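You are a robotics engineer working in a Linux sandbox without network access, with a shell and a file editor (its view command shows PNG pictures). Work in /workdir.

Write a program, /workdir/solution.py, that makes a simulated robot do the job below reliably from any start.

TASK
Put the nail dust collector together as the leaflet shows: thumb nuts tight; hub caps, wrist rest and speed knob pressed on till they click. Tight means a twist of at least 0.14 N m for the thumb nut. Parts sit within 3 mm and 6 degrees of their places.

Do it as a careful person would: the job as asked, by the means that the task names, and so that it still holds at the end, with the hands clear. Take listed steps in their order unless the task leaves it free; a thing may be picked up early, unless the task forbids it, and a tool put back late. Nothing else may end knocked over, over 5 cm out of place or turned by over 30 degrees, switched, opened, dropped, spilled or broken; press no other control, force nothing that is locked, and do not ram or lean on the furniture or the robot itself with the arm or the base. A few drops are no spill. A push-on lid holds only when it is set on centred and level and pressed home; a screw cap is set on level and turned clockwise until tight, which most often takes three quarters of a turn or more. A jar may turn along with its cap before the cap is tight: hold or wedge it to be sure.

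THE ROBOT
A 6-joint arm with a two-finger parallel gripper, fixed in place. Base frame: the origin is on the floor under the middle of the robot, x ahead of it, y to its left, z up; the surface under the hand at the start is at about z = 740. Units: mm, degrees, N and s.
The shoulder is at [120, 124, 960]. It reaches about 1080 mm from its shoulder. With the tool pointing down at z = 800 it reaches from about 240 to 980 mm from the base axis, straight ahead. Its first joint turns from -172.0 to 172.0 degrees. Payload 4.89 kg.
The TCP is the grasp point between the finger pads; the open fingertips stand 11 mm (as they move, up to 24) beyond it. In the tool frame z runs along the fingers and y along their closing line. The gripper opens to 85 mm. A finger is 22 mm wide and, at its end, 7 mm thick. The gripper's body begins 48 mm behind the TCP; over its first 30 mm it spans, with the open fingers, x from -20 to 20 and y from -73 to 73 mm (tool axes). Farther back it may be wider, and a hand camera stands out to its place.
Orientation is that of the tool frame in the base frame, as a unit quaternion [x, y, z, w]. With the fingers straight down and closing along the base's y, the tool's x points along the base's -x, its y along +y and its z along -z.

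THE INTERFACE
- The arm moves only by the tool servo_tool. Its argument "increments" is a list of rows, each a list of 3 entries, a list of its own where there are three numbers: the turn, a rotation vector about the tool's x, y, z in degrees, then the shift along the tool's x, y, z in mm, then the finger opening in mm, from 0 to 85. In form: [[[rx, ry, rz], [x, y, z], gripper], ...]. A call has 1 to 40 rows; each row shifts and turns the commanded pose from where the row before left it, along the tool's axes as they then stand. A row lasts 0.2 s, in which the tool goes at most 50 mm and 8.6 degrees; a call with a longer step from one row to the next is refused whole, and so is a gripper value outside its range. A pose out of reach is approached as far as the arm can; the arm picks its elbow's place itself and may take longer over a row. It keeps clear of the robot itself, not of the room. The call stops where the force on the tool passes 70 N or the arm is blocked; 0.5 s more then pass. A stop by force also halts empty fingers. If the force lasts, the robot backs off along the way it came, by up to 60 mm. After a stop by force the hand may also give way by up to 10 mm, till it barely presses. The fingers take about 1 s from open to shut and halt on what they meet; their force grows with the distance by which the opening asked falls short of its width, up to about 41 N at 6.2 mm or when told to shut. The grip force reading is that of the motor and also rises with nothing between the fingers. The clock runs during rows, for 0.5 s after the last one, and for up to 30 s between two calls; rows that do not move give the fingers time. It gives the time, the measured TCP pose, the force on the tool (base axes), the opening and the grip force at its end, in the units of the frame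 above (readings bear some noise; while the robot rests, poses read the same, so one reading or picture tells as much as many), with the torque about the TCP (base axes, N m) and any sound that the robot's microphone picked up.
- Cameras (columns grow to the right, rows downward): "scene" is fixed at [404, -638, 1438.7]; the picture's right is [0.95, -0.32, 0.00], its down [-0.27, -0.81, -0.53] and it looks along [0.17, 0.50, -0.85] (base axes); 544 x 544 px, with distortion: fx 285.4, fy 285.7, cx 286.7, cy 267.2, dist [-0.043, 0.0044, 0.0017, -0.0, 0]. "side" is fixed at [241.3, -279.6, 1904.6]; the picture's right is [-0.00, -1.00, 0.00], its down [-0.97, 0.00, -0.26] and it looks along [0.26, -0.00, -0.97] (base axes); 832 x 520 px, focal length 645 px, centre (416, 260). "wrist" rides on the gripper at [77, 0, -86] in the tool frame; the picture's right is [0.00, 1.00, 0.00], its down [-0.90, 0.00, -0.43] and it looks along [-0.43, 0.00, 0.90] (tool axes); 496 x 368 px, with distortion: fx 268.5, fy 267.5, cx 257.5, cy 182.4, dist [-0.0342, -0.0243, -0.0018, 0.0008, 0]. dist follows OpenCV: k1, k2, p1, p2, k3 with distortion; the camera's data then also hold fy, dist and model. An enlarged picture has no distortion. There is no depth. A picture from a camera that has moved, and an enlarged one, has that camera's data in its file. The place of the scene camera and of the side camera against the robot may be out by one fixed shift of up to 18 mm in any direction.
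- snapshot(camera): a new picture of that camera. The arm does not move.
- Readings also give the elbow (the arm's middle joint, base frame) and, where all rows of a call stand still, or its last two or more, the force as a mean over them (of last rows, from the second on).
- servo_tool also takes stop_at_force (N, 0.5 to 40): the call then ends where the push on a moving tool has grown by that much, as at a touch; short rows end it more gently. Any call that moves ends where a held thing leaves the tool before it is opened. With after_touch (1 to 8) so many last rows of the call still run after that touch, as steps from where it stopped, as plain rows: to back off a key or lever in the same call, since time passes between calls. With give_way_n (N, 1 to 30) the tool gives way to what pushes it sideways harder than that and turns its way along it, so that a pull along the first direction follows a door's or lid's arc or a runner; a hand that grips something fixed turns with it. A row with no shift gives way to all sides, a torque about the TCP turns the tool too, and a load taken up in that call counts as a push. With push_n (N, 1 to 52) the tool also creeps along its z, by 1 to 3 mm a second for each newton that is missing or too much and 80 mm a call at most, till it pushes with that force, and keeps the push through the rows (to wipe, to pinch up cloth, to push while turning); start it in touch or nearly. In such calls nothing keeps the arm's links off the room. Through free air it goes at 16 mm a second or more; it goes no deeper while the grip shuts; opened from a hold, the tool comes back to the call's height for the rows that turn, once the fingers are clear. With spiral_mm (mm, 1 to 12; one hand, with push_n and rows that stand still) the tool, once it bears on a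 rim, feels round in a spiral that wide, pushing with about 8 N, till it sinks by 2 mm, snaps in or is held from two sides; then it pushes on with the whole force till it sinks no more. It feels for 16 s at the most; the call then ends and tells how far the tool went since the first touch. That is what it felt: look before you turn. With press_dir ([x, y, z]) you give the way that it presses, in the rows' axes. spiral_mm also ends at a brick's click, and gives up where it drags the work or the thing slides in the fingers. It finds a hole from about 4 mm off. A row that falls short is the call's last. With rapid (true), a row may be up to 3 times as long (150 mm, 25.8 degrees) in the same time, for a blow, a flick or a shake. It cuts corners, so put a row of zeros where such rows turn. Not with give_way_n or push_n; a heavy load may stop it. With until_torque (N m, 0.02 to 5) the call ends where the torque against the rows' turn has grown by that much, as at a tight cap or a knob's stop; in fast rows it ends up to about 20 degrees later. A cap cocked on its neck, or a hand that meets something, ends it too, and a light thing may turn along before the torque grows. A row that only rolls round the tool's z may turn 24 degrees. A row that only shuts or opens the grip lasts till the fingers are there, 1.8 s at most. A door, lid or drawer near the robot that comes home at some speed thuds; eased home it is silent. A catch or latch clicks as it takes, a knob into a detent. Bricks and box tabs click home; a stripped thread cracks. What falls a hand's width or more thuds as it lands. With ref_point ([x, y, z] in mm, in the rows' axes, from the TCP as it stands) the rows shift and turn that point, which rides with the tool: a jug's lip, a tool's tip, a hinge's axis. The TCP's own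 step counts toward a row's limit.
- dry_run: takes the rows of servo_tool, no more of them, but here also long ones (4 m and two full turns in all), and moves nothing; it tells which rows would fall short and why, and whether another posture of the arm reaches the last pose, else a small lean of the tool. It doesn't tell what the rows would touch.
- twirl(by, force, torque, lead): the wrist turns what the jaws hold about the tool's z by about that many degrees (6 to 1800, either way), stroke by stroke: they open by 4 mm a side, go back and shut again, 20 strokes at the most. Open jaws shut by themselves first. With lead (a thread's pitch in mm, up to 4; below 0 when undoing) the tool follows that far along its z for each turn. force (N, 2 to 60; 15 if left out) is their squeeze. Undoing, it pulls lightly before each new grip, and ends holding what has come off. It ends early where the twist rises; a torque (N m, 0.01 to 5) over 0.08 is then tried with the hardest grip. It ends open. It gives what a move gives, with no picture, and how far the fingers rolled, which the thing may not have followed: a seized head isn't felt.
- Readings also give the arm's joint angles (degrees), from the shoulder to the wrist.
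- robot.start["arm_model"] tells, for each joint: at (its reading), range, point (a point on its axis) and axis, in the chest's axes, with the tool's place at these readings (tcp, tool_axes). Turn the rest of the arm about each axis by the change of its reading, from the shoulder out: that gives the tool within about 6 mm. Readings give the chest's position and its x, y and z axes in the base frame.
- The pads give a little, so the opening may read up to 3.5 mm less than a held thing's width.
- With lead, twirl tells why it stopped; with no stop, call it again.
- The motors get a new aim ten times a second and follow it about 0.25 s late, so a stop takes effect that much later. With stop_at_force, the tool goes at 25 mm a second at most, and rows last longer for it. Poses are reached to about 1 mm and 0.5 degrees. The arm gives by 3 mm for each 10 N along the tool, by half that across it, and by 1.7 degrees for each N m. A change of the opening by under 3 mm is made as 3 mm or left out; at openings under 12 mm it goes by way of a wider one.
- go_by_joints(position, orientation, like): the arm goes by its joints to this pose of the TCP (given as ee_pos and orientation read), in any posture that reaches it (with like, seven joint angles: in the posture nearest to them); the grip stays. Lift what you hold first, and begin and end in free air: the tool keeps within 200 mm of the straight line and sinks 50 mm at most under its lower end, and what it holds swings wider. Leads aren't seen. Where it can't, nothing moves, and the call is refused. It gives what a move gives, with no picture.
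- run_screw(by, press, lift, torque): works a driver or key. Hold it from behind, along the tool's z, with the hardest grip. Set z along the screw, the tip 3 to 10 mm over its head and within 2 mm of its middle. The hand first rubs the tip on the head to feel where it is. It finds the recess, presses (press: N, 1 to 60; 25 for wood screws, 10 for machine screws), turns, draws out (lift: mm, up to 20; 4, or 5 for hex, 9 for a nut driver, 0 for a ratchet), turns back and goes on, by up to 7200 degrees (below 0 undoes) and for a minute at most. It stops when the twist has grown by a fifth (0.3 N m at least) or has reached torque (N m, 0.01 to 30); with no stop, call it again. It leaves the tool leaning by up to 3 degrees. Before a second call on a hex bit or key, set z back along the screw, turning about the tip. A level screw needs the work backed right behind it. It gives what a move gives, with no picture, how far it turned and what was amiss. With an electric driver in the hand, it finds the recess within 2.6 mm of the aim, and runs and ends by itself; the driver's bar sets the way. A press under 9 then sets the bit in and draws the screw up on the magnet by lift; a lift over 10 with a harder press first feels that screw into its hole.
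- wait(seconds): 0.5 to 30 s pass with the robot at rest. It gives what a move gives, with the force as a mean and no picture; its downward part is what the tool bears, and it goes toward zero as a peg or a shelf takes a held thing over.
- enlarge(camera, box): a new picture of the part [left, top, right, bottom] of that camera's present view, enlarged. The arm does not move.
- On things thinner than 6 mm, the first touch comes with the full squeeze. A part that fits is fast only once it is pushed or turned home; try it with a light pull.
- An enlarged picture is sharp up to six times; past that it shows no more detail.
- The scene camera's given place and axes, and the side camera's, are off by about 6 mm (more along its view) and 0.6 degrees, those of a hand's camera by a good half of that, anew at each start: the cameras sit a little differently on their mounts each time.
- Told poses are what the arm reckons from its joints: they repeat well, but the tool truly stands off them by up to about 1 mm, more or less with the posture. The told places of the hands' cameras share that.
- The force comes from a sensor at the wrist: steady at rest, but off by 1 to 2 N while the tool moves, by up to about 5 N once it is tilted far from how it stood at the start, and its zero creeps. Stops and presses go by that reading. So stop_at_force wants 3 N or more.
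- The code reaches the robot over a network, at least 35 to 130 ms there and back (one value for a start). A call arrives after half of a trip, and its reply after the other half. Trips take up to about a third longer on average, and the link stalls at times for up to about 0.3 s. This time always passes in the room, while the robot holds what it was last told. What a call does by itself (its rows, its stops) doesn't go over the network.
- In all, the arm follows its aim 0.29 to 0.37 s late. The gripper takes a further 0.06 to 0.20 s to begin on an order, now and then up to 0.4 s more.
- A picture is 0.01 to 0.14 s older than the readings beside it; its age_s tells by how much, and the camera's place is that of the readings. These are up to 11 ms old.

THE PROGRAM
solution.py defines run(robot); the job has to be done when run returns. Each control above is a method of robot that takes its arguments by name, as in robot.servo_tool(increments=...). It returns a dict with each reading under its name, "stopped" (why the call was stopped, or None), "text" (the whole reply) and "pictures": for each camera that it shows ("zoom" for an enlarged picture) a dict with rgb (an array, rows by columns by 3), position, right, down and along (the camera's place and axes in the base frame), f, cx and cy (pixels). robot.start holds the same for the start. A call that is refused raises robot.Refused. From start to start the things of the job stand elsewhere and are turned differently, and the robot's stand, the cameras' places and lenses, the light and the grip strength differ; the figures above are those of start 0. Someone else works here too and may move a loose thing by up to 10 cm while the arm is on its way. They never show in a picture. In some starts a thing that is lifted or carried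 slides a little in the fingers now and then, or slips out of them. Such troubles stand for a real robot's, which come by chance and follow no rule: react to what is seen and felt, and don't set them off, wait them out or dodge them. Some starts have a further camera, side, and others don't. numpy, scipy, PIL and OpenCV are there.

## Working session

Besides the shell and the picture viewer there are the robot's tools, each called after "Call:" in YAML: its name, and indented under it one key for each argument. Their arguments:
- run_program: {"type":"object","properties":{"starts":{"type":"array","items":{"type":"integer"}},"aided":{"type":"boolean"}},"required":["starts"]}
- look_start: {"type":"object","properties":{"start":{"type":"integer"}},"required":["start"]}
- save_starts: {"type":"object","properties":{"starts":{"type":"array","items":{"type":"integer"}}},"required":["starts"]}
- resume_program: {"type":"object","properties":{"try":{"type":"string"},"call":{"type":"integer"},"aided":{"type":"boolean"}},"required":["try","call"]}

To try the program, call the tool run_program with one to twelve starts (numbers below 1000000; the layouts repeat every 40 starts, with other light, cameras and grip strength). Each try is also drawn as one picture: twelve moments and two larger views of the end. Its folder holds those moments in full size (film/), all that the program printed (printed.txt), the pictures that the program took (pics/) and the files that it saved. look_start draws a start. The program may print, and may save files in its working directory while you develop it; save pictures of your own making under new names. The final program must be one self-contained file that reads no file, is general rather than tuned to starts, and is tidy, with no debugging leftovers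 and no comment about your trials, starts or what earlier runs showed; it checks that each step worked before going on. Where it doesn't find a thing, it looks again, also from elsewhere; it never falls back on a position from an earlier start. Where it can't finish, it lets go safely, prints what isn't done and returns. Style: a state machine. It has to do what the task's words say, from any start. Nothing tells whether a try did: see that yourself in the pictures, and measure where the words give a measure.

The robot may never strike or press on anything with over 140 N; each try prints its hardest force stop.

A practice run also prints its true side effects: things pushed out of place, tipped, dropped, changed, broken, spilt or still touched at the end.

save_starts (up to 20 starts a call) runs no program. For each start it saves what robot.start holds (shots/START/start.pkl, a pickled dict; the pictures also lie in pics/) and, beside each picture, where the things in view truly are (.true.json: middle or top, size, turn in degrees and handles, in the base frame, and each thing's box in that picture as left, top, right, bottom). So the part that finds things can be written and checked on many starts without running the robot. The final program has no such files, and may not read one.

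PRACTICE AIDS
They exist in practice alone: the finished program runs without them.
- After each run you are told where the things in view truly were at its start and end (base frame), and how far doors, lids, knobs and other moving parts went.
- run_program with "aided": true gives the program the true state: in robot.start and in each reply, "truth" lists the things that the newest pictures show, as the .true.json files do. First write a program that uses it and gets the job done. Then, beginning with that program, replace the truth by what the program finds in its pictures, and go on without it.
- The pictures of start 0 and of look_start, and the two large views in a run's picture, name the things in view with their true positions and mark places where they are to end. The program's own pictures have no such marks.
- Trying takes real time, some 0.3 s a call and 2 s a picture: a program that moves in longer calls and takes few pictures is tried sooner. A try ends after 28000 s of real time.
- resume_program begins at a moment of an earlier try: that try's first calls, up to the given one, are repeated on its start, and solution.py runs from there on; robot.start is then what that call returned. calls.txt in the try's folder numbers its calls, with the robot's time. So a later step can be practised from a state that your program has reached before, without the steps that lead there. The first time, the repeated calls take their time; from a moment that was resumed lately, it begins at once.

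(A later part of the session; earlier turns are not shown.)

```bash
cd /workdir && cat src/e_arm.py src/f_pilot.py
```

```text
# ---------------------------------------------------------------- the arm

def tip_length(gap):
    """How far the fingertips stand beyond the TCP; they swing on links as they close."""
    return math.sqrt(57.5 ** 2 - (gap / 2 - 5.5) ** 2) - 33


_hands = {}


def hand_kind(gap):
    """The gripper at this opening, in the tool frame."""
    gap = round(gap)
    if gap not in _hands:
        tip, inner = tip_length(gap), gap / 2
        solids = [box((-20, 20), (-38, 38), (-90, -48), "hand")]
        for s in (1, -1):
            linkage = [(inner + 1, tip - 38), (inner + 14, tip - 35), (inner + 31, tip - 50),
                       (57 + gap / 5, -62), (57 + gap / 5, -80), (5, -80), (5, -65)]
            solids += [box((-11, 11), (s * inner, s * (inner + 7.5)), (tip - 38, tip), "hand"),
                       box((-7.5, 7.5), (s * (inner + 7), s * (inner + 14)), (tip - 38, tip - 8), "hand"),
                       Solid([(x, s * y, z) for x in (-19, 19) for y, z in linkage], "hand")]
        _hands[gap] = Kind("hand", solids, 360)
    return _hands[gap]


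HAND_BALLS = np.array([(0, 0, -90, 42), (0, 0, -125, 42), (0, 0, -160, 42), (0, 0, -200, 44),
                       (82, 0, -98, 27), (55, 0, -112, 16), (-42, 0, -108, 28)], float)


class Kinematics:
    """The arm's posture for a tool pose, with the elbow up."""

    def __init__(self, model, chest):
        points, axes = np.array(model["point"]), np.array(model["axis"])
        across = axes[1]
        self.root = points[0] + chest
        self.upper, self.fore = (norm(np.cross(points[i + 1] - points[i], across)) for i in (2, 3))
        self.side = (points[6] - points[0]) @ across
        self.link = abs((points[6] - points[5]) @ axes[5])
        self.hand = (model["tcp"] - points[5]) @ axes[6]
        self.limits = np.array(model["range"])[[0, 1, 3, 4, 5, 6]] + [(3, -3), (3, -3), (8, -8), (3, -3), (3, -3), (4, -4)]

    def polar(self, position):
        x, y = position[:2] - self.root[:2]
        return math.hypot(x, y), math.degrees(math.atan2(y, x))

    def solve(self, pose):
        """The joint angles, and balls (x, y, z, radius) that cover forearm and wrist; None if out of reach."""
        fingers = pose[:3, 2]
        wrist = pose[:3, 3] - self.hand * fingers
        radius, bearing = self.polar(wrist)
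        if radius < 1.6 * self.side:
            return None
        swing = bearing - math.degrees(math.asin(self.side / radius))
        ahead, across = heading(swing), heading(swing + 90)
        link = unit(np.cross(fingers, across))
        bend = wrist - self.link * link - self.side * across
        out, up = (bend - self.root) @ ahead, (bend - self.root)[2]
        cosine = (out * out + up * up - self.upper ** 2 - self.fore ** 2) / (2 * self.upper * self.fore)
        if abs(cosine) > 1:
            return None
        elbow = math.acos(cosine)
        lift = math.atan2(out, up) - math.atan2(self.fore * math.sin(elbow), self.upper + self.fore * cosine)
        roll = math.atan2(fingers @ np.cross(link, -pose[:3, 0]), link @ -pose[:3, 0])
        joints = np.r_[swing, np.degrees([lift, elbow, lift + elbow + math.atan2(link[2], link @ ahead),
                                          math.acos(fingers @ across), roll])]
        if (joints < self.limits[:, 0]).any() or (joints > self.limits[:, 1]).any():
            return None
        knee = self.root + self.upper * (math.sin(lift) * ahead + math.cos(lift) * UP)
        balls = [(*(bend + share * (knee - bend)), 46) for share in np.linspace(0, 0.8, 9)]
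        balls += [(*(bend + aside * across), 50) for aside in (-30, 45, 90, 134, 165)]
        balls += [(*(wrist - back * link), 50) for back in (0, 50)]
        return joints, np.array(balls)


def lowest_of_hand(pose, gap):
    """The height of the hand's lowest point, with a margin under its bulky parts."""
    return min(apply(pose, hand_kind(gap).corners)[:, 2].min(),
               (apply(pose, HAND_BALLS[:, :3])[:, 2] - HAND_BALLS[:, 3]).min() - 8)


def clearance(pose, gap, balls, things, load=None):
    """The least distance of hand, arm and load (a thing in the tool frame) from the things."""
    balls = np.vstack([np.column_stack([apply(pose, HAND_BALLS[:, :3]), HAND_BALLS[:, 3]]), balls])
    skins = [hand_kind(gap).skin, *([load.skin] if load else [])]
    centres = np.vstack([balls[:, :3], *(apply(pose, skin) for skin in skins)])
    radii = np.pad(balls[:, 3], (0, len(centres) - len(balls)))
    least = min(30.0, (balls[:, 2] - balls[:, 3]).min() - TABLE_Z)
    for thing in sorted(things, key=lambda thing: norm(thing.place - pose[:3, 3])):
        least = thing.nearest(centres, radii, least)
    return least


class Trouble(Exception):
    """A step didn't work."""


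class Slip(Trouble):
    """The fingers have lost their part."""


class Arm:
    """Moves the tool and keeps the newest readings.

    aim is the commanded pose, from which the rows count; load is the part in the hand, in the tool frame.
    """

    def __init__(self, robot):
        self.robot = robot
        self.kinematics = Kinematics(robot.start["arm_model"], np.array(robot.start["chest position"]))
        self.opening, self.aim, self.load, self.heard = 85.0, np.eye(4), None, ""
        self.note(robot.start)

    @property
    def held(self):
        return Thing(self.load.kind, self.pose @ self.load.pose)

    @property
    def is_gripping(self):
        return self.gap > self.opening + (3.5 if self.opening else 2)

    @property
    def has_clicked(self):
        """Whether a part was heard to snap on, and not to pop off again."""
        return self.heard.rfind("snap") > self.heard.rfind("pop")

    def note(self, reply, trust=1.0):
        """Takes the readings; trust is how far the aim is moved to the pose that was reached."""
        self.reply = reply
        self.pose = shift(*reply["ee_pos"])
        self.pose[:3, :3] = Rotation.from_quat(reply["orientation"]).as_matrix()
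        self.aim = self.aim @ nudge(trust * steps_of(inv(self.aim) @ self.pose))
        self.gap = reply["finger_gap"]
        self.heard += str(reply.get("heard", ""))
        return reply

    def still(self, count):
        return [[[0, 0, 0], [0, 0, 0], self.opening]] * count

    def send(self, rows, **options):
        """Runs the rows; returns why they stopped, or None."""
        for first in range(0, len(rows), 40):
            some = rows[first:first + 40]
            reply = self.robot.servo_tool(increments=some, **options)
            for rotation, translation, _ in some:
                self.aim = self.aim @ nudge([*translation, *rotation])
            length = sum(norm(row[1]) for row in some)
            self.note(reply, 1.0 if reply["stopped"] or "push_n" in options else min(0.7, 0.25 + length / 800))
            if self.load and ("left the tool" in str(reply["stopped"]) or not self.is_gripping):
                raise Slip(f"the {self.load.kind.name} slipped out of the fingers")
            if reply["stopped"]:
                return reply["stopped"]
        return None

    def rows(self, poses):
        steps = [steps_of(inv(a) @ b) for a, b in zip([self.aim, *poses], poses)]
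        return [[step[3:].tolist(), step[:3].tolist(), self.opening] for step in steps]

    def between(self, start, goal, stride):
        """Poses from start to goal. The tool turns the way round that the last joint allows."""
        ends = []
        for pose in (start, goal):
            axis = np.cross(-UP, pose[:3, 2])
            lean = unit(axis) * math.degrees(math.atan2(norm(axis), -pose[2, 2]))
            yaw = yaw_of(turn(*-lean) @ pose @ turn(y=180))
            radius, bearing = self.kinematics.polar(pose[:3, 3] - self.kinematics.hand * pose[:3, 2])
            swing = bearing - math.degrees(math.asin(min(1, self.kinematics.side / radius)))
            ends.append(np.r_[pose[:3, 3], lean[:2], swing + wrap(yaw - swing)])
        change = ends[1] - ends[0]
        count = max(1, math.ceil(norm(change[:3]) / stride), math.ceil(norm(change[3:]) / (8 if norm(ends[0][3:5]) + norm(ends[1][3:5]) < 30 else 6)))
        return [shift(*v[:3]) @ turn(v[3], v[4]) @ turn(z=v[5]) @ turn(y=180)
                for v in np.linspace(*ends, count + 1)[1:]]

    def slide(self, goal, stride=10.0, rest=1, **options):
        """Goes straight to the goal; returns why it stopped short, or None."""
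        return self.send(self.rows(self.between(self.aim, goal, stride)) + self.still(rest), **options)

    def set_fingers(self, opening):
        self.opening = min(85.0, float(opening))
        self.send(self.still(1))

    def push(self, force, **options):
        """Pushes along the fingers, then eases off, so that the arm isn't left under strain."""
        self.send(self.still(10), push_n=force, **options)
        self.send(self.still(6), push_n=4)

    def twirl(self, angle):
        """Screws a nut down by this angle at most; returns how far it went and whether it is tight."""
        reply = self.note(self.robot.twirl(by=angle, force=20, torque=NUT_TORQUE, lead=NUT_PITCH))
        self.opening = self.gap
        return abs(reply["fingers rolled"]), "torque asked" in str(reply["stopped"])


class Eye:
    """Takes pictures with the hand camera."""

    def __init__(self, robot, arm):
        self.robot, self.arm, self.mount = robot, arm, np.eye(4)
        picture = robot.start["pictures"]["wrist"]
        self.lens = View(picture, self.mount, table_colour(hues_of(picture["rgb"])))

    def look(self, things=(), margin=0.0):
        """The whole picture, or the part of it that shows the things with a margin (mm) all round."""
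        if things:
            lens = self.lens
            lens.told, lens.mount = self.arm.pose @ CAMERA, self.mount
            points = np.vstack([thing.skin + margin * heading(a) for thing in things for a in (0, 90, 180, 270)])
            pixels = np.clip(lens.project(points), 0, lens.size)
            low, high = pixels.min(0), pixels.max(0)
            size = lens.size * np.clip(((high - low + 8) / lens.size).max(), 1 / 6, 1)
            corner = np.clip((low + high - size) / 2, 0, lens.size - size)
            reply = self.robot.enlarge(camera="wrist", box=[int(v) for v in (*corner, *(corner + size))])
        else:
            reply = self.robot.snapshot(camera="wrist")
        self.arm.heard += str(reply.get("heard", ""))
        hand = Thing(hand_kind(self.arm.gap), self.arm.pose)
        return View(reply["pictures"]["zoom" if things else "wrist"], self.mount, self.lens.table, [hand])


@dataclass(eq=False)
class Grasp:
    """A pose of the hand at a part; a mere touch has no width. flaw tells how much worse it holds than others."""
    pose: np.ndarray
    width: float
    opening: float
    lean: float
    approach: float
    flaw: float = 0.0

    @property
    def above(self):
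        return self.pose @ shift(z=-self.approach)


def ranked(options, rate):
    """The options that have a rating, best first."""
    rated = [(rate(option), option) for option in options]
    return [option for _, option in sorted((pair for pair in rated if pair[0] is not None), key=lambda pair: -pair[0])]


def righting(part, tool, width, most):
    """The motion that sets a held part over the origin, as nearly upright as a lean of the hand up to most makes it."""
    axis = tool[:3, :3].T @ part.pose[:3, 2]
    lean = min(math.acos(np.clip(-axis[2], -1, 1)), math.radians(most))
    top = tool[:3, :3] @ (math.sin(lean) * unit(axis * (1, 1, 0) + (1e-3, 0, 0)) - math.cos(lean) * UP)
    motion = turn(*unit(np.cross(top, UP)) * math.degrees(math.acos(min(1, top[2])))) @ shift(*-part.middle)
    lowest = min(apply(motion, part.skin)[:, 2].min(), lowest_of_hand(motion @ tool, width) - 1)
    return shift(z=-lowest) @ motion


class Pilot:
    """Finds clear ways for the arm, and poses for the hand."""

    def __init__(self, arm, scene):
        self.arm, self.scene, self.random = arm, scene, np.random.default_rng(0)

    def room(self, pose, things, gap=None, load=None):
        solution = self.arm.kinematics.solve(pose)
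        if solution is None:
            return -math.inf
        return clearance(pose, self.arm.gap if gap is None else gap, solution[1], things, load)

    def roll(self, pose):
        """How far the wrist has to roll to get to this pose."""
        solution = self.arm.kinematics.solve(pose)
        return abs(solution[0][5] - self.arm.reply["joint angles"][6]) if solution else 360

    def corners(self, goal):
        """Ways to the goal as lists of corners: straight, else over the top, else drawn in toward the robot too."""
        yield [goal]
        ends = (self.arm.aim, goal)
        top = max(pose[2, 3] for pose in ends)
        for inward in (0, 40, -60, 120, 250):
            for height in np.arange(top, max(top + 1, TABLE_Z + 440), 35):
                way = []
                for pose in ends:
                    radius, bearing = self.arm.kinematics.polar(pose[:3, 3])
                    back = min(inward, max(0, radius - 450)) * heading(bearing)
                    way.append(shift(*(UP * (height - pose[2, 3]) - back)) @ pose)
                yield way + [goal]

    def travel(self, goal):
        arm, things = self.arm, self.scene.things()
        ends = (arm.aim, goal)
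        least = [self.room(pose, things, load=arm.load) for pose in ends]

        def is_clear(pose):
            needed = min(15, *(room - 1 + 0.2 * norm(pose[:2, 3] - end[:2, 3]) for room, end in zip(least, ends)))
            room = self.room(pose, things, load=arm.load)
            return room > -math.inf and room >= needed

        for way in self.corners(goal) if least[1] > -math.inf else ():
            legs = [arm.between(a, b, 22 if arm.load else 32) for a, b in zip([ends[0], *way], way)]
            if all(is_clear(pose) for leg in legs for pose in leg[::-1]):
                poses = [pose for leg in legs for pose in (*leg, leg[-1])]
                stopped = arm.send(arm.rows(poses) + arm.still(1))
                if stopped:
                    raise Trouble(f"the arm was stopped on its way ({stopped})")
                return
        raise Trouble("there is no clear way for the arm")

    def rise(self, height, **options):
        """Goes up by this much; where the arm is at full stretch, toward the robot too. Returns why it stopped short."""
        pose, kinematics = self.arm.pose, self.arm.kinematics
        inward = -heading(kinematics.polar(pose[:3, 3])[1])
        goals = [shift(*(height * UP + back * inward)) @ pose for back in (0, 3, 6, 12, 25, 50, 100)]
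        goal = next((goal for goal in goals if kinematics.solve(goal)), goals[0])
        return self.arm.slide(goal, stride=max(5, height / 6), **options)

    def back_out(self, **options):
        """Draws leaning fingers back the way they came, if they would catch on something straight above."""
        pose, things = self.arm.pose, self.scene.things()
        up, back = (min(self.room(shift(*length * way) @ pose, things) for length in (8, 16, 28, 45))
                    for way in (UP, -pose[:3, 2]))
        return up < min(back, 2.5) - 0.5 and self.arm.slide(pose @ shift(z=-45), stride=4, **options)

    def grasps(self, part, lean, spare):
        """All grasps of an upright part with the fingers leaning this much from its axis, either way."""
        for width, closing, height in part.kind.grips:
            yaws = np.arange(0, 360, 15 if lean < 30 else 5) if closing is None else (closing + 90, closing + 270)
            for yaw, sign in itertools.product(yaws, (1, -1) if lean else (1,)):
                toward_corner = min(6, 0.4 * lean)
                touch = UP * (height + (11 - toward_corner) * math.sin(math.radians(lean)))
                pose = hand_down(touch, yaw, sign * lean) @ shift(x=-sign * toward_corner, z=-tip_length(width))
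                yield Grasp(part.pose @ pose, width, max(14, width + spare), lean, part.kind.height + 12)

    def odd_grasps(self, part, lean, spare):
        """The same for a part that is tipped. Fingers that come from across its axis may also take it by its ends."""
        kind = part.kind
        holds = [(width, closing, 4 + (min(height, 16) if lean > 90 else height), 0)
                 for width, closing, height in (*kind.grips, *kind.spare_grips)]
        holds += [(kind.height, None, kind.height / 2, 90)] if lean == 90 and kind not in (MOTOR, DUCT) else []
        for (width, closing, height, roll), sign in itertools.product(holds, (1, -1)):
            for yaw in range(0, 360, 15) if closing is None else (closing + 90, closing + 270):
                aim = part.pose @ hand_down(UP * height, yaw, sign * lean) @ turn(z=roll)
                for depth, aside in itertools.product((6, 3, 0.5), (0, 6, -6)) if tilt_of(aim) > 132 else ():
                    pose = aim @ shift(x=aside, z=depth - tip_length(width))
                    if lowest_of_hand(pose, width) > TABLE_Z + 2:
                        yield Grasp(pose, width, np.clip(width + spare, 14, 85), lean, min(kind.radius, 30) + kind.height + 12,
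                                    0.5 * abs(aside) - depth + 10 * norm(aim[2, 1]) + roll / 20)

    def rate(self, grasp, things):
        """Higher for more room and less rolling of the wrist; None if the hand can't get there."""
        kinematics, room = self.arm.kinematics, 12
        if not kinematics.solve(shift(*3 * heading(kinematics.polar(grasp.pose[:3, 3])[1])) @ grasp.pose):
            return None
        for pose in (grasp.pose, grasp.above, shift(z=20) @ grasp.pose):
            room = min(room, self.room(pose, things, grasp.opening))
            if room <= 2.5:
                return None
        return room - self.roll(grasp.pose) / 60 - grasp.flaw

    def is_handy(self, part):
        """Whether upright fingers will get at the part however far the collector has grown."""
        things = self.scene.finished()
        return any(self.rate(grasp, things) is not None for grasp in self.grasps(part, 0, 10))

    def best_grasp(self, part, suits=lambda load, width: True):
        """The most upright clear grasp, or None; suits(load, width) tells whether the part can be fitted that way."""
        things = self.scene.things(but=part)
        grasps = self.grasps if part.is_upright else self.odd_grasps
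        leans = (0, 8, 15, 22, 30, 35, 38, 41, 45) if part.is_upright else range(0, 181, 15)
        for lean, spare in itertools.product(leans, (18, 10)):
            for grasp in ranked(grasps(part, lean, spare), lambda grasp: self.rate(grasp, things)):
                if (self.room(grasp.pose, [part], grasp.opening) > 0.5 if lean or not part.is_upright
                        else suits(Thing(part.kind, inv(grasp.pose) @ part.pose), grasp.width)):
                    return grasp
        return None

    def tight_grasp(self, part):
        """For a part that is hemmed in: a grasp that may brush past things, not the same one each time; or None."""
        things = self.scene.things(but=part)

        def rate(grasp):
            room = 2.5
            for back in (0, 12, 28, 48):
                room = min(room, self.room(grasp.pose @ shift(z=-back), things, grasp.opening))
                if room < -1.5:
                    return None
            return room - grasp.flaw / 8 + self.random.uniform(0, 0.7)

        grasps = (replace(grasp, approach=grasp.approach + 40)
                  for lean in range(0, 181, 15) for grasp in self.odd_grasps(part, lean, 6))
        return next((grasp for grasp in ranked(grasps, rate) if self.room(grasp.above, things, grasp.opening) > 4
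                     and self.room(grasp.pose, [part], grasp.opening) > 0.5), None)

    def best_press(self, part):
        """Where the shut fingers can press on top of the part; or None."""
        things, top = self.scene.things(but=part), part.place + (part.kind.height + tip_length(0)) * UP
        touches = [Grasp(hand_down(top, yaw), 0, 0, 0, 20) for yaw in range(0, 360, 15)]
        return next(iter(ranked(touches, lambda touch: self.rate(touch, things))), None)

    def best_touch(self, part):
        """Where the shut fingers can press on the near slats of the grille, to draw it nearer; or None."""
        things, polar = self.scene.things(but=part), self.arm.kinematics.polar
        spot = min(apply(part.pose, GRILLE_SLATS), key=lambda spot: polar(spot)[0])
        for lean in (15, 25, 35, 45):
            touches = [Grasp(hand_down(spot, polar(spot)[1] + yaw + 90 - 90 * sign, sign * lean)
                             @ shift(x=-11 * sign, z=-tip_length(0)), 0, 0, lean, 30)
                       for yaw in range(-30, 31, 15) for sign in (1, -1)]
            for touch in ranked(touches, lambda touch: self.rate(touch, things)):
                if self.best_pull(part, touch.pose) is not None:
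                    return touch
        return None

    def best_pull(self, part, tool):
        """The shift by which the hand draws the part nearer and keeps it clear of other things; or None."""
        things, bearing = self.scene.things(but=part), self.arm.kinematics.polar(part.place)[1]

        def rate(pull):
            room = min(min(self.room(pose @ tool, things, 0),
                           *(thing.distance(apply(pose, part.skin)).min() for thing in things))
                       for pose in (shift(*pull / 2), shift(*pull)))
            return min(room, 12) - pull @ heading(bearing) / 5 if room > 2.5 else None

        pulls = [-length * heading(bearing + angle) for length in (70, 45, 25) for angle in range(-45, 46, 15)]
        return next(iter(ranked(pulls, rate)), None)

    def best_setting(self, target, load, width, hover):
        """The load's pose at the target, turned so that the hand has most room; None if it has none."""
        things = self.scene.things()

        def rate(pose):
            tool = pose @ inv(load.pose)
            room = min(self.room(shift(z=z) @ tool, things, width + 6) for z in (0, hover))
            return min(room, 12) - self.roll(tool) / 60 if room > -5 else None

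        poses = [target @ turn(z=yaw) for yaw in np.arange(0, 359, load.kind.period if load.kind.period >= 90 else 15)]
        return next(iter(ranked(poses, rate)), None)

    def free_spot(self, part, tool, width):
        """Where on the table the hand, holding the part so, can set it down well within reach; or None."""
        things = self.scene.finished() + [other for other in self.scene.loose if other is not part]
        table = ConvexHull(np.vstack([thing.skin for thing in self.scene.homes])[:, :2]).equations
        spots = np.array([(x, y, TABLE_Z) for x in range(300, 900, 20) for y in range(-800, 400, 20)])
        spots = spots[[480 < self.arm.kinematics.polar(spot)[0] < 860 for spot in spots]]
        spots = spots[np.argsort(norm(spots - part.place, axis=1))]
        space = np.min([thing.distance(spots + 2 * UP) for thing in things], axis=0) - part.kind.high[:2].min()
        space[(spots[:, :2] @ table[:, :2].T + table[:, 2]).max(1) > -part.kind.high[:2].min()] = 0
        homes = [(home.place, yaw_of(home.pose) - yaw_of(part.pose) + yaw)
                 for home in self.scene.homes if home.kind is part.kind for yaw in (0, 180)]
        levels = [righting(part, tool, width + 12, most) for most in ((50,) if part.is_upright else (70, 60, 50, 35))]
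        levels = [level for level in levels[:-1] if apply(level, part.skin)[:, 2].min() < 9] + levels[-1:]
        for level, margin in itertools.product(levels, (30, 12, 6) if part.is_upright else (45, 20, 8)):
            places = itertools.product(spots[space > margin][:150], (0, 30, -30, 60, -60, 90, -90, 135, -135, 180))
            for spot, yaw in itertools.chain(places, homes):
                move = flat(*spot, yaw) @ level
                outline, hand = apply(move, part.skin), move @ tool
                poses = (hand, hand @ shift(z=-40), shift(z=100) @ hand @ shift(z=-40))
                if ((outline[:, :2] @ table[:, :2].T + table[:, 2]).max() < 0.1 * part.kind.radius
                        and all(map(self.arm.kinematics.solve, poses))
                        and all(thing.distance(outline).min() > margin for thing in things)
                        and all(self.room(pose, things, width + 12) > 7 for pose in poses)
                        and self.is_handy(Thing(part.kind, flat(*spot, yaw_of(move @ part.pose))))):
                    return hand
        return None


class Scout:
    """Looks round, and finds things in what it saw."""

    ROUNDS = (((430, 0, 0), (770, 0, 0), (770, -23, 0), (770, -46, 0), (560, -55, 0), (430, -28, 0)),
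              ((600, -70, 60), (800, -50, 100), (800, -20, 165), (800, 10, -110), (600, 20, -60), (560, -20, -165)))
    HEIGHT = TABLE_Z + 370
    TABLE = ((720, -230), (520, 720))

    def __init__(self, eye, pilot):
        self.eye, self.pilot, self.arm, self.scene = eye, pilot, pilot.arm, pilot.scene

    def scan(self, poses, things=()):
        views = []
        for pose in poses:
            if self.pilot.room(pose, self.scene.things(), load=self.arm.load) > 15:
                self.pilot.travel(pose)
                views.append(self.eye.look(things, 15))
                views[-1].hiding += [self.arm.held] if self.arm.load else []
        return views

    def overview(self, number):
        """Views of the whole table; the second round is from other sides."""
        root = self.arm.kinematics.root * (1, 1, 0)
        return self.scan(hand_down(root + radius * heading(bearing) + self.HEIGHT * UP, bearing + yaw)
                         for radius, bearing, yaw in self.ROUNDS[number])

    def circle(self, place, things=(), distances=(290,)):
        """Views of one place from all the sides that the arm can get to, from these distances in turn."""
        radius, bearing = self.arm.kinematics.polar(place)
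        sides = (((0, 15), (75, 0), (150, -10), (0, -25), (-85, 0), (-170, -10)) if radius < 800 else
                 ((0, 15), (45, 15), (90, 0), (0, -10), (-45, 15), (-90, 0)))
        poses = []
        for (yaw, lean), distance in zip(sides, itertools.cycle(distances)):
            pose = hand_down((0, 0, 0), bearing + yaw, lean)
            camera = pose @ CAMERA
            pose[:3, 3] = place - max(0, radius - 850) * heading(bearing) - distance * camera[:3, 2] - camera[:3, 3]
            poses.append(pose)
        return self.scan(poses, things)

    def spot(self, kind, views, patch, least=0.15):
        """The likeliest unknown thing of this kind that stands on this patch (middle, half size) of the table."""
        known, cell = self.scene.things(), np.clip(kind.radius / 35 + 2.7, 3, 8)
        chart = Chart(views, known, *patch, cell)
        spread = (2 * cell + 3, 2 * cell + 3, 0, 0, 0, min(kind.period / 2, np.clip(600 / kind.radius, 4, 30)))
        best = None
        for score, pose in chart.guesses(Thing(kind, shift(z=TABLE_Z)), 5):
            for yaw in (0, 180) if kind.name == BASE.name else (0,):
                thing, quality = fit(views, Thing(kind, pose @ turn(z=yaw)), known, spread)
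                merit = score * quality * likeness(views, thing, known)[0]
                if merit > least and not is_taken(thing, known):
                    least, best = merit, thing
        return best

    def missing(self):
        """The kinds of which too few loose parts are known, once for each part."""
        scene = self.scene
        return [kind for kind in PARTS for _ in
                range(sum(seat.kind is kind for seat in scene.empty) - sum(part.kind is kind for part in scene.loose))]

    def take_stock(self, views, patch):
        """Adds the missing parts that stand on this patch of the table; returns them."""
        found = []
        for kind in self.missing():
            part = self.spot(kind, views, patch)
            if part:
                found.append(part)
                self.scene.loose.append(part)
                self.scene.homes.append(Thing(kind, part.pose))
        return found

    def inspect(self, guess):
        """Looks at what may be a part from all sides, and adds it as it lies; tells whether it is one."""
        views = self.circle(guess.middle, [guess], (290 + guess.kind.radius / 2,))
        part = settle(views, guess.kind, guess.middle, self.scene.things())
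        self.scene.loose += [part] if part else []
        return bool(part)

    def find_fallen(self, views, patch):
        """Adds the missing parts that lie tipped over, or on top of other things."""
        low, high = np.subtract(patch[0][:2], patch[1]), np.add(patch[0][:2], patch[1])
        for kind in self.missing():
            block = Block(views, self.scene.things(), kind, (*low, TABLE_Z), (*high, TABLE_Z + 130 + kind.height),
                          np.clip(kind.radius / 20 + 3.5, 4, 7))
            for _ in range(3):
                score, guess = max((block.guess(tilt) for tilt in tilts(kind)), key=lambda pair: pair[0])
                if score < 0.3 or self.inspect(guess):
                    break
                block.rule_out(guess.middle)

    def recount(self, views, patch, trusted):
        """Finds the missing parts, and inspects all but those that stand as before; tells whether all are known."""
        for part in self.take_stock(views, patch):
            if not any(part.kind is old.kind and norm(part.place - old.place) < 8 for old in trusted):
                self.scene.loose.remove(part)
                self.inspect(part)
        self.find_fallen(views, patch)
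        return not self.missing()

    def find_base(self, views):
        """Finds the base anew, with all that is on it; tells whether it was found."""
        scene, old = self.scene, self.scene.base
        assembly, scene.base = scene.assembly(), None
        found = self.spot(assembly, views, (old.place, 280))
        scene.base = Thing(BASE, found.pose) if found else old
        return bool(found)
```

```bash
cd /workdir && cat src/g_job.py src/h_run.py
```

```text
# ---------------------------------------------------------------- the job

class Job:
    """The state machine. Each state does one step, checks it and returns the next state."""

    PATIENCE = 500
    RUN_DOWN = 1500
    PARALLAX = shift(x=-1.0)

    def __init__(self, robot):
        self.robot, self.arm, self.scene = robot, Arm(robot), Scene()
        self.eye, self.pilot = Eye(robot, self.arm), Pilot(self.arm, self.scene)
        self.scout = Scout(self.eye, self.pilot)
        self.slack, self.views = [], []
        self.part = self.grasp = self.setting = self.whereabouts = None
        self.patience, self.tries, self.regrasps = self.PATIENCE, 0, 0

    @property
    def seat(self):
        return self.scene.empty[0]

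    def step(self, state):
        """Runs one state. Whatever goes wrong in it is a setback, from which the hand is first got clear.

        Every step uses up some patience, and a setback more, so that the job always ends.
        """
        ending = state in (self.give_up, self.finish, self.report)
        if self.patience <= 0 and not ending:
            return self.give_up
        self.patience -= 1
        try:
            return state()
        except Exception as trouble:
            print(f"{state.__name__}: {trouble}")
            if self.arm.load:
                self.whereabouts = self.arm.held.place
            if isinstance(trouble, Slip):
                self.arm.load = None
            self.patience -= 12
            return self.report if ending else self.recover

    # ---- finding things

    def survey(self):
        """Finds the leaflet's stand and the base."""
        scene, scout = self.scene, self.scout
        self.arm.set_fingers(85)
        self.pilot.rise(scout.HEIGHT - self.arm.pose[2, 3])
        scene.base, self.views = None, []
        for number in (0, 1):
            self.views += scout.overview(number)
            known, scene.leaflet = scene.leaflet, None
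            scene.leaflet = scout.spot(LEAFLET, self.views, scout.TABLE, 0.07) or known
            scene.base = scout.spot(BASE, self.views, scout.TABLE) if scene.leaflet else None
            if scene.base:
                return self.calibrate
        raise Trouble("the base isn't to be seen")

    def calibrate(self):
        """Views the base from several sides, which tells both its place and how the camera sits."""
        scene = self.scene
        views = self.scout.circle(scene.base.place + 20 * UP, [scene.base], (320, 235))
        others = scene.things(but=scene.base)
        base, scene.base = fit(views, scene.base, others, (12, 12, 0, 0, 0, 5))[0], None
        mount, base, quality = calibrate(views, base, others)
        if quality < 0.6:
            raise Trouble("the base isn't where it was seen")
        self.eye.mount, scene.base = mount, base
        for view in self.views:
            view.mount = mount
        scene.leaflet = fit(self.views, scene.leaflet, [base], (10, 10, 0, 0, 0, 2))[0]
        scene.homes.append(base)
        return self.inventory

    def inventory(self):
        """Finds the loose parts."""
        scout = self.scout
        scout.take_stock(self.views, scout.TABLE)
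        if scout.missing():
            scout.take_stock(self.views + scout.overview(1), scout.TABLE)
        return self.choose

    def search(self):
        """Looks afresh round the place where the part was last known to be, then over the whole table."""
        scene, scout, views = self.scene, self.scout, []
        self.arm.set_fingers(85)
        scene.loose = [part for part in scene.loose if part is not self.part]
        trusted = list(scene.loose)
        if self.whereabouts is not None:
            place = np.r_[self.whereabouts[:2], TABLE_Z + 20 + max((kind.height for kind in scout.missing()), default=0)]
            views = scout.circle(place)
            if not self.refit_base(views):
                scout.find_base(views)
            self.refit_rotors(views)
            if self.setting is not None and self.book(views):
                return self.choose
            scene.loose = [part for part in trusted if norm(part.place - place) > 130 or not part.is_on_table]
            if scout.recount(views, (place, 260), trusted):
                return self.choose
        for number in (0, 1):
            views += scout.overview(number)
            trusted += scene.loose
            scene.loose = [part for part in scene.loose if not part.is_on_table]
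            if scout.recount(views, scout.TABLE, trusted):
                break
        if scene.empty and not any(part.kind is self.seat.kind for part in scene.loose):
            raise Trouble(f"the {self.seat.kind.name} isn't to be seen")
        return self.choose

    def find_base(self):
        """Looks for the base, after it has been moved."""
        self.patience -= 12
        self.pilot.rise(max(0, TABLE_Z + 250 - self.arm.pose[2, 3]))
        if not self.scout.find_base(self.scout.circle(self.scene.base.place + 100 * UP)):
            raise Trouble("the base isn't to be seen")
        return self.carry if self.arm.load else self.choose

    def refit_base(self, views, others=()):
        """Corrects the pose of the base; false if the views show that it isn't about where it was."""
        scene = self.scene
        others = [*scene.things(but=scene.base), *others]
        if shown(views, scene.base, others) < 60:
            return True
        base, quality = refit(views, scene.base, others, [(3, 3, 0, 0, 0, 1.5), (12, 12, 0, 0, 0, 6)])
        if quality > 0.5:
            scene.base = base
        return quality > 0.5

    def refit_rotors(self, views):
        """Corrects the turn of the rotors, which spin when something falls on them."""
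        for seat in self.scene.filled:
            if seat.kind is ROTOR:
                rotor = self.scene.on_base(seat)
                found = fit(views, rotor, self.scene.things(but=rotor), (0, 0, 0, 0, 0, 26))[0]
                seat.pose = seat.pose @ inv(rotor.pose) @ found.pose

    # ---- taking a part

    def choose(self):
        """Takes the leaflet's next step; but first clears up parts that would be hard to get at later."""
        if self.slack and not (self.scene.empty and self.seat.kind is NUT):
            return self.revisit
        if not self.scene.empty:
            return self.finish
        if self.hindrance():
            return self.make_room
        parts = sorted(self.scene.loose, key=lambda part: self.arm.kinematics.polar(part.place)[0])
        due = (part for part in parts if part.kind is self.seat.kind)
        self.part = next(itertools.chain(filter(self.is_better_moved, parts), due), None)
        return self.locate if self.part else self.search

    def fallen_caps(self):
        return [part for part in self.scene.loose if part.kind is CAP and 8 < part.bottom - TABLE_Z < 25]

    def hindrance(self):
        """The seat of a rotor that has no cap yet and is in the way of one that has fallen into the base; or None."""
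        scene = self.scene
        bare = [seat for seat in scene.filled if seat.kind is ROTOR and
                any(other.kind is CAP and norm((other.pose - seat.pose)[:2, 3]) < 5 for other in scene.empty)]
        return next((seat for cap in self.fallen_caps() for seat in bare
                     if norm((scene.on_base(seat).place - cap.middle)[:2]) < 65 and not self.pilot.best_grasp(cap)), None)

    def make_room(self):
        """Counts that rotor as loose again, so that it is taken off for now."""
        scene, seat = self.scene, self.hindrance()
        scene.filled.remove(seat)
        scene.empty.insert(0, seat)
        self.part, self.setting = scene.on_base(seat), None
        scene.loose.append(self.part)
        return self.locate

    def is_better_moved(self, part):
        if part.is_on_table and (part.kind.is_large or self.pilot.is_handy(part)):
            return False
        grasp = self.way_to_take(part)
        return bool(grasp) and self.pilot.free_spot(part, grasp.pose, grasp.width) is not None

    def suits(self, load, width):
        seat = self.seat
        return (load.kind is not seat.kind
                or self.pilot.best_setting(self.scene.on_base(seat).pose, load, width, seat.hover) is not None)

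    def way_to_take(self, part):
        if part not in self.scene.loose and part.kind is not NUT:
            return self.pilot.best_press(part)
        return (self.pilot.best_grasp(part, self.suits)
                or part.kind is GRILLE and part.is_on_table and self.pilot.best_touch(part)
                or not part.kind.is_large and self.pilot.tight_grasp(part))

    def plan_grasp(self):
        self.grasp = self.way_to_take(self.part)
        if not self.grasp:
            raise Trouble(f"the {self.part.kind.name} can't be reached")
        return self.grasp

    def stand_over(self, grasp):
        things = self.scene.things()
        inward = -heading(self.arm.kinematics.polar(grasp.pose[:3, 3])[1])
        stands = [shift(*(up * UP + nearer * inward)) @ grasp.pose @ shift(z=-back)
                  for nearer in (0, 15, 30) for back, up in ((100, 0), (70, 40), (40, 70), (70, 0))]
        self.pilot.travel(max(stands, key=lambda pose: min(15, self.pilot.room(pose, things))))

    def locate(self):
        """Looks at the part from close by, unless it is tipped and has just been inspected."""
        part, kind = self.part, self.part.kind
        self.whereabouts = part.place
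        grasp = self.plan_grasp()
        self.stand_over(grasp)
        self.arm.set_fingers(grasp.opening)
        if part.is_upright:
            views, others = [self.eye.look([part], 14)], self.scene.things(but=part)
            spread = (12, 12, 0, 0, 0, min(kind.period / 2, 12 if kind.is_large else 45))
            found, quality = fit(views, part, others, spread)
            if quality < 0.45 or likeness(views, found, others)[0] < 0.3:
                raise Trouble(f"the {kind.name} isn't where it was seen")
            part.pose = found.pose
            grasp = self.plan_grasp()
        if grasp.opening != self.arm.opening:
            self.arm.set_fingers(grasp.opening)
        self.pilot.travel(grasp.above)
        return self.pick if grasp.width else self.draw_near

    def draw_near(self):
        """Presses on the slats of a grille that is too far off to be grasped, and draws it nearer."""
        arm, pull = self.arm, self.pilot.best_pull(self.part, self.grasp.pose)
        arm.slide(shift(z=-3) @ self.grasp.pose, stride=3, stop_at_force=5)
        arm.slide(shift(*pull) @ arm.aim, stride=4, push_n=15, press_dir=(-arm.aim[2, :3]).tolist())
        self.pilot.rise(120)
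        self.whereabouts = self.part.place + pull
        self.patience -= 12
        return self.search

    def pick(self):
        arm, part, grasp = self.arm, self.part, self.grasp
        if arm.slide(grasp.pose, stride=3, stop_at_force=6) and norm((arm.pose - grasp.pose)[:3, 3]) > 2.5:
            raise Trouble(f"the fingers met something on their way to the {part.kind.name}")
        arm.set_fingers(max(0, grasp.width - 10))
        if not arm.is_gripping or arm.gap > grasp.width + (4 if part.is_upright else 7):
            raise Trouble(f"the fingers didn't close on the {part.kind.name}")
        found = Thing(part.kind, arm.pose @ shift(y=-apply(inv(arm.pose), part.middle)[1]) @ inv(arm.pose) @ part.pose)
        if part.is_upright:
            spreads = [(play, 1, 0, 0, 0, min(1.5 * play, part.kind.period)) for play in (1, 4)]
            found, quality = refit([self.eye.look([part], 6)], found, self.scene.things(but=part), spreads,
                                   flat(*found.place, yaw_of(arm.pose)))
            if quality < 0.4:
                raise Trouble(f"the {part.kind.name} doesn't sit well in the fingers")
        self.scene.loose.remove(part)
        arm.load, arm.heard, self.tries = Thing(part.kind, inv(arm.pose) @ found.pose), "", 0
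        return self.lift

    def lift(self):
        """Takes the part up; with care, if it lies on the base."""
        arm, pilot, part = self.arm, self.pilot, self.part
        is_stuck = pilot.back_out(stop_at_force=15)
        if part.is_on_table or self.scene.base.distance(part.skin * (1, 1, 0) + UP * (TABLE_Z + 10)).min() > 5:
            is_stuck = is_stuck or pilot.rise(20)
        else:
            is_stuck = is_stuck or pilot.rise(max(20, TABLE_Z + 125 - arm.held.bottom), stop_at_force=15)
        if is_stuck:
            arm.load = None
            raise Trouble(f"the {part.kind.name} is stuck")
        is_square = not self.grasp.lean and (part.is_upright or part.kind in (DUCT, FILTER, GRILLE))
        is_due = part.kind is self.seat.kind and not (part.kind is ROTOR and self.fallen_caps())
        return self.carry if is_square and is_due else self.set_down

    def set_down(self):
        """Sets the part down where it can be taken afresh, or else where it came from.

        One that can't be stood upright is let fall toward that.
        """
        arm = self.arm
        tool = self.pilot.free_spot(arm.held, arm.pose, self.grasp.width)
        is_sure = self.part.is_upright and tool is not None
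        tool = self.grasp.pose if tool is None else tool
        self.pilot.travel(shift(z=20) @ tool)
        arm.slide(shift(z=-2) @ tool, stride=2, stop_at_force=4)
        held = arm.held
        self.let_go(12)
        self.regrasps += 1
        self.patience -= 12 * (self.regrasps > 6)
        self.part, self.whereabouts = Thing(held.kind, flat(*held.place[:2], TABLE_Z, yaw_of(held.pose))), held.middle
        self.scene.loose.append(self.part)
        return self.choose if is_sure else self.search

    def let_go(self, spare):
        """Opens the fingers, by less where there is no room for them, and draws them back."""
        arm, width = self.arm, self.grasp.width
        arm.load = None
        if self.pilot.room(arm.pose, self.scene.things(but=self.part), width + spare) < -2:
            spare = 5
        if arm.opening < width + spare:
            arm.set_fingers(max(14, width + spare))
        arm.slide(arm.pose @ shift(z=-self.grasp.approach), stride=8)

    # ---- fitting a part

    def tool_at(self, height):
        """The pose of the tool that holds the part this far over its seat."""
        return self.scene.base.pose @ shift(z=height) @ self.setting @ inv(self.arm.load.pose) @ self.PARALLAX

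    def height(self):
        """How far the held part is over its seat."""
        return self.arm.held.place[2] - TABLE_Z - self.seat.pose[2, 3]

    def carry(self):
        seat = self.seat
        target = self.pilot.best_setting(self.scene.on_base(seat).pose, self.arm.load, self.grasp.width, seat.hover)
        if target is None:
            raise Trouble(f"the hand has no room at the place of the {self.seat.kind.name}")
        self.setting = inv(self.scene.base.pose) @ target
        self.pilot.travel(self.tool_at(self.seat.hover))
        return self.align

    def refit_load(self, view):
        """Corrects the pose of the part in the hand, in which it may have slid or swung."""
        arm, held, things = self.arm, self.arm.held, self.scene.things()
        frame = arm.pose @ shift(z=tip_length(arm.gap) - 5)
        spreads = [(0.4, 0.4, 1, 0.2, 0.3, min(0.6, held.kind.period)), (0.7, 0.7, 7, 0.3, 0.5, 1), (4, 1, 7, 1, 12, 2)]
        best, quality = refit([view], held, things, spreads, frame)
        if quality < 0.4:
            raise Trouble(f"the {held.kind.name} has moved in the fingers")
        arm.load = Thing(held.kind, inv(arm.pose) @ best.pose)

    def align(self):
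        """Finds how the part sits in the hand, and where the base is now."""
        near = self.eye.look([self.arm.held, self.scene.on_base(self.seat)], 8)
        self.refit_load(near)
        if not self.refit_base([self.eye.look(), near], [self.arm.held]):
            self.tries += 1
            return self.find_base if self.tries < 3 else self.recover
        return self.insert

    def insert(self):
        """Lowers the part till it bears, and feels for the hole if it has come down on a rim."""
        arm, seat = self.arm, self.seat
        arm.heard = ""
        arm.slide(self.tool_at(seat.hover))
        if not arm.slide(self.tool_at(seat.guide + 5), stride=5, stop_at_force=5):
            arm.slide(self.tool_at(-3), stride=1.5, stop_at_force=5)
        if self.height() > seat.entered and seat.joint == "click":
            arm.push(10)
        if self.height() > seat.entered:
            arm.push(10, spiral_mm=4)
        if self.height() > seat.entered or self.height() < -2.3:
            self.refit_load(self.eye.look([arm.held], 8))
        if self.height() > seat.entered or self.height() < -2.3:
            self.pilot.rise(seat.hover - self.height())
            self.tries += 1
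            if self.tries > 1:
                raise Trouble(f"the {seat.kind.name} doesn't go in")
            return self.align
        return {"loose": self.release, "click": self.press, "thread": self.screw}[seat.joint]

    def press(self):
        """Brings a part that has wandered back over its seat, and presses it on."""
        arm = self.arm
        aside = (arm.pose - self.tool_at(self.height()))[:3, 3]
        if norm(aside) > 1.5:
            arm.slide(shift(*(unit(aside) - aside)) @ arm.pose, stride=1.5)
        if not arm.has_clicked:
            arm.push(30)
        return self.release

    def screw(self):
        """Runs the nut most of the way down; a single tight nut would lever the grille up."""
        self.arm.load, left, tight = None, self.RUN_DOWN, False
        while left > 30 and not tight:
            angle, tight = self.arm.twirl(min(left, 750))
            left -= max(angle, 100)
        return self.release

    def release(self):
        self.part = Thing(self.seat.kind, self.scene.base.pose @ self.setting)
        self.whereabouts = self.part.place
        self.let_go(8)
        return self.check

    def check(self):
        """Looks whether the part sits in its place."""
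        near = self.eye.look([self.part], 12)
        if not (self.refit_base([self.eye.look(), near], [self.part]) and self.book([near])):
            raise Trouble(f"the {self.seat.kind.name} doesn't sit in its place")
        return self.choose

    def book(self, views):
        """Counts the seat as filled if the views show its part in it; tells whether they do."""
        scene, seat, kind = self.scene, self.seat, self.seat.kind
        rise = 3 if seat.joint == "thread" else 0
        due = Thing(kind, scene.base.pose @ shift(z=rise) @ self.setting)
        twist = 26 if kind is ROTOR else min(2, kind.period)
        spreads = [(play, play, min(play, 3) + rise / 2, min(play, 3), min(play, 3), twist)
                   for play in ((1, 3, 10) if len(views) > 1 else (1, 3))]
        found, quality = refit(views, due, scene.things(), spreads)
        off = steps_of(inv(due.pose) @ found.pose)
        if quality < 0.5 or norm(off[:3]) > 3.5 or norm(off[3:5]) > 5:
            return False
        seat.pose = seat.pose @ turn(z=yaw_of(inv(scene.base.pose) @ found.pose))
        scene.filled.append(scene.empty.pop(0))
        if seat.joint == "thread" or seat.joint == "click" and not self.arm.has_clicked:
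            self.slack.append(seat)
        self.whereabouts, self.setting, self.regrasps = None, None, 0
        return True

    # ---- making parts fast

    def revisit(self):
        """Goes to a part that is in its place but isn't fast yet."""
        seat = self.slack[0]
        self.part = self.scene.on_base(seat)
        self.stand_over(self.plan_grasp())
        if not self.refit_base([self.eye.look()]):
            return self.find_base
        self.part = self.scene.on_base(seat)
        grasp = self.plan_grasp()
        self.arm.set_fingers(grasp.opening)
        self.pilot.travel(grasp.above)
        return self.tighten if seat.joint == "thread" else self.press_home

    def press_home(self):
        """Presses on top of a part with shut fingers, till it clicks or plainly is home already."""
        arm, touch = self.arm, self.grasp
        arm.heard = ""
        arm.slide(shift(z=-3) @ touch.pose, stride=2, stop_at_force=5)
        for force in (30, 45):
            if not arm.has_clicked:
                arm.push(force)
        height = arm.pose[2, 3] - touch.pose[2, 3]
        arm.slide(touch.above, stride=8)
        if not arm.has_clicked and height > 1.5:
            raise Trouble(f"the {self.part.kind.name} doesn't click")
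        self.slack.pop(0)
        return self.choose

    def tighten(self):
        """Tightens a nut. The nuts take turns crosswise till none of them gives any more."""
        arm, seat, grasp = self.arm, self.slack[0], self.grasp
        if arm.slide(shift(z=1) @ grasp.pose, stride=3, stop_at_force=6):
            raise Trouble("the fingers met something on their way to a thumb nut")
        turned, tight = 0, False
        while not tight and turned < 3000:
            angle, tight = arm.twirl(750)
            turned += max(angle, 0 if tight else 100)
        self.let_go(8)
        if not tight:
            raise Trouble("a thumb nut doesn't get tight")
        self.slack = self.slack[1:] + ([seat] if turned > 90 else [])
        return self.choose

    # ---- setbacks, and the end

    def recover(self):
        """Gets the hand clear after a step has failed."""
        arm = self.arm
        if arm.load:
            self.pilot.rise(np.clip(TABLE_Z + 300 - arm.pose[2, 3], 1, 40))
            return self.set_down
        arm.set_fingers(arm.gap + 8)
        self.pilot.back_out()
        self.pilot.rise(max(10, TABLE_Z + 250 - arm.pose[2, 3]))
        return self.search if self.scene.base else self.survey

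    def give_up(self):
        if self.arm.load:
            self.pilot.rise(40)
            self.set_down()
        return self.finish

    def finish(self):
        self.pilot.rise(max(10, TABLE_Z + 300 - self.arm.pose[2, 3]))
        return self.report

    def report(self):
        left = ([f"make the {seat.kind.name} fast" for seat in self.slack]
                + [f"fit the {seat.kind.name}" for seat in self.scene.empty])
        print("Not done: " + ", ".join(left) if left else "The dust collector is put together.")


def run(robot):
    job = Job(robot)
    state = job.survey
    while state:
        state = job.step(state)
```

```bash
cd /workdir && ls runs/026_start24 | head -20; sed -n 258,282p runs/026_start24/calls.txt | cut -c1-260; echo; sed -n 335,352p runs/026_start31/calls.txt | cut -c1-260; cat tmp/chaos.py
```

```text
calls.txt
film
film.png
fits.pkl
history.pkl
log.txt
pics
points.pkl
printed.txt
searches.pkl
settles.pkl
solution.py
258 577.2 s servo_tool
259 578.7 s servo_tool
260 578.8 s enlarge
261 580.5 s servo_tool
262 586.0 s servo_tool
263 587.5 s servo_tool
264 587.6 s enlarge
265 589.5 s servo_tool
266 592.6 s servo_tool
267 594.1 s servo_tool
268 594.8 s servo_tool
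269 598.2 s servo_tool
270 600.4 s servo_tool
271 603.0 s servo_tool
272 604.3 s servo_tool
273 605.1 s servo_tool
274 605.9 s servo_tool
275 606.8 s servo_tool
276 607.7 s servo_tool
277 609.5 s servo_tool
278 610.4 s servo_tool
279 611.1 s servo_tool
280 615.0 s servo_tool
281 615.1 s snapshot
282 618.2 s servo_tool

335 873.7 s servo_tool
336 875.3 s servo_tool
337 875.3 s enlarge
338 877.6 s servo_tool
339 880.7 s servo_tool
340 882.2 s servo_tool
341 883.8 s servo_tool
342 885.7 s servo_tool
343 887.9 s servo_tool
344 889.8 s servo_tool
345 891.5 s servo_tool
346 892.8 s servo_tool
347 895.4 s servo_tool
348 898.7 s servo_tool
349 902.5 s servo_tool
350 902.5 s snapshot
351 905.7 s servo_tool
352 905.7 s snapshot

import random
C=dict(plan={},fails=0,order=[],rng=None)
def say(job,kind,note):
    print('CHAOS',note,kind.name)
def do_drop(job,mode):
    arm,seat,rng=job.arm,job.seat,C['rng']; kind=arm.load.kind
    target=job.pilot.best_setting(job.scene.on_base(seat).pose,arm.load,job.grasp.width,seat.hover); job.setting=inv(job.scene.base.pose)@target
    gap=max(14,job.grasp.width+8)
    if mode in('side','flip'):
        tool=job.pilot.free_spot(arm.held,arm.pose,job.grasp.width); p=(tool@arm.load.pose)[:3,3]; b=arm.kinematics.polar(p)[1]
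        goals=[hand_down(p+UP*(kind.radius*(kind is not REST)+h),b+y,78) if kind is not REST else hand_down(p+UP*(h+30),b+y,0)@turn(x=78) for h in (35,60,90,130) for y in (0,30,-30,60,-60,90,-90,180)]
        goal=next((g for g in goals if job.pilot.room(g,job.scene.things(),gap,arm.load)>15),None)
        if goal is None: return do_drop(job,'late')
        job.pilot.travel(goal)
        held=arm.held; arm.load=None; arm.set_fingers(gap+20); arm.slide(arm.pose@shift(z=-25)); arm.load=Thing(kind,inv(arm.pose)@held.pose); raise Slip('tumbled')
    send=arm.send
    def cut(rows,**o):
        k=int(len(rows)*(rng.uniform(.2,.9) if mode=='carry' else rng.uniform(.6,.9))); rows=rows[:k]+[[r[0],r[1],gap] for r in rows[k:k+4]]; load=arm.load; arm.load=None; arm.opening=gap
        send(rows); arm.load=load
    arm.send=cut
    try: job.pilot.travel(job.tool_at(seat.hover))
    finally: del arm.send
    raise Slip('dropped')
_carry=Job.carry; _inv=Job.inventory; _recover=Job.recover; _grasp=Pilot.best_grasp; _pick=Job.pick; _book=Job.book; _search=Job.search
def inventory(s):
    r=_inv(s); S=s.scene.empty; C['rng']=rng=random.Random(int(abs(s.scene.base.place[0]*1000))); plan=PLAN(rng)
    C['order']=list(S); s.scene.empty=[S[i] for i,m in plan]; C['plan']={id(S[i]):m for i,m in plan}; print('PLAN',plan); s.patience=5000
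    for kind in PARTS:
        n=sum(x.kind is kind for x in s.scene.empty)
        C.setdefault('idle',[]).extend([p for p in s.scene.loose if p.kind is kind][n:])
    s.scene.loose=[p for p in s.scene.loose if p not in C['idle']]
    things=s.scene.things; s.scene.things=lambda but=None:things(but)+C['idle']
    return r
def carry(s):
    mode=C['plan'].pop(id(s.seat),None)
    if not mode: return _carry(s)
    say(s,s.arm.load.kind,mode)
    if mode=='base':
        rng=C['rng']; s.scene.base.pose=shift(*70*heading(rng.uniform(90,270)))@s.scene.base.pose@turn(z=rng.uniform(-15,15)); return _carry(s)
    do_drop(s,mode)
def best_grasp(s,part,suits=lambda *a:True):
    if s.scene.empty and C['plan'].get(id(s.scene.empty[0]))=='flip' and part.kind is s.scene.empty[0].kind and part.is_on_table:
        things=s.scene.things(but=part)
        for lean in (38,30):
            for g in ranked([g for g in s.grasps(part,lean,18) if g.pose[2,0]<0],lambda g:s.rate(g,things)): return g
    return _grasp(s,part,suits)
def pick(s):
    print('   grasp lean %d width %d open %d flaw %.1f hand lean %.0f'%(s.grasp.lean,s.grasp.width,s.grasp.opening,s.grasp.flaw,180-tilt_of(s.grasp.pose)))
    return _pick(s)
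_lift=Job.lift
def lift(s):
    r=_lift(s)
    return s.carry if C['plan'].get(id(s.seat))=='flip' and s.arm.load.kind is s.seat.kind else r
def book(s,views):
    r=_book(s,views)
    if r: C['fails']=0; s.slack=[x for x in s.slack if x.kind is not NUT]
    return r
def search(s):
    C['fails']+=1
    if C['fails']>6:
        kind=s.seat.kind; print('CHAOS SKIP',kind.name); C['fails']=0; i=C['order'].index(s.seat); s.setting=s.whereabouts=None
        gone=[C['order'][j] for j in {0:(0,2,4),1:(1,3,5),2:(2,4),3:(3,5),6:range(6,13),7:range(7,13),8:range(8,13)}.get(i,(i,))]
        s.scene.empty=[x for x in s.scene.empty if x not in gone]
        for k in PARTS:
            n=sum(x.kind is k for x in s.scene.empty); idle=sorted([p for p in s.scene.loose if p.kind is k],key=lambda p:not p.is_on_table)[n:]; C['idle']+=idle; s.scene.loose=[p for p in s.scene.loose if p not in idle]
        return s.choose
    return _search(s)
Job.inventory=inventory; Job.carry=carry; Job.pick=pick; Job.lift=lift; Job.book=book; Job.search=search; Pilot.best_grasp=best_grasp; Job.RUN_DOWN=200
_save=save_state
def save_state(job):
    t=vars(job.scene).pop('things',None); r=_save(job)
    if t: job.scene.things=t
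    return r
_pack=pack
def pack(x): return None if callable(x) else _pack(x)
```

```bash
cd /workdir && grep -n -E "^#(26[5-9]|27[0-9]) " runs/026_start24/log.txt | cut -c1-420; echo; grep -n -E "^#(33[89]|34[0-9]) " runs/026_start31/log.txt | cut -c1-420; ls runs/026_start24/film runs/026_start31/film; tail -5 runs/026_start24/log.txt | cut -c1-300
```

```text
190:#265 carry wrist rest t=590 real=565  
194:#268 recover wrist rest t=595 real=569  
195:#270 search wrist rest t=600 real=572  
199:#272 recover wrist rest t=604 real=574  
202:#274 search wrist rest t=606 real=575  
206:#276 recover wrist rest t=608 real=577  
209:#278 search wrist rest t=610 real=578  

227:#338 carry wrist rest t=878 real=912  
230:#341 recover wrist rest t=884 real=916  
231:#343 search wrist rest t=888 real=920  
234:#345 recover wrist rest t=892 real=922  
235:#347 search wrist rest t=895 real=925  
runs/026_start24/film:
00_0s.png
01_31s.png
02_82s.png
03_115s.png
04_147s.png
05_186s.png
06_250s.png
07_317s.png
08_400s.png
09_497s.png
10_611s.png
11_721s.png

runs/026_start31/film:
00_0s.png
01_43s.png
02_101s.png
03_149s.png
04_185s.png
05_292s.png
06_388s.png
07_577s.png
08_717s.png
09_985s.png
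10_1167s.png
11_1340s.png
   fit58 wrist rest (631.6 -240.2 774.4 yaw 72.2 tilt 0.2) q=1.00 moved [-0.4  0.1  0.1 -0.1  0.1  0.1] err [ 0.6 -0.1  0.4] yaw 0.2 truetilt 0 0.07s
#325 choose  t=718 real=677  
#325 finish  t=718 real=677  
#326 report  t=721 real=679  
The dust collector is put together.
```

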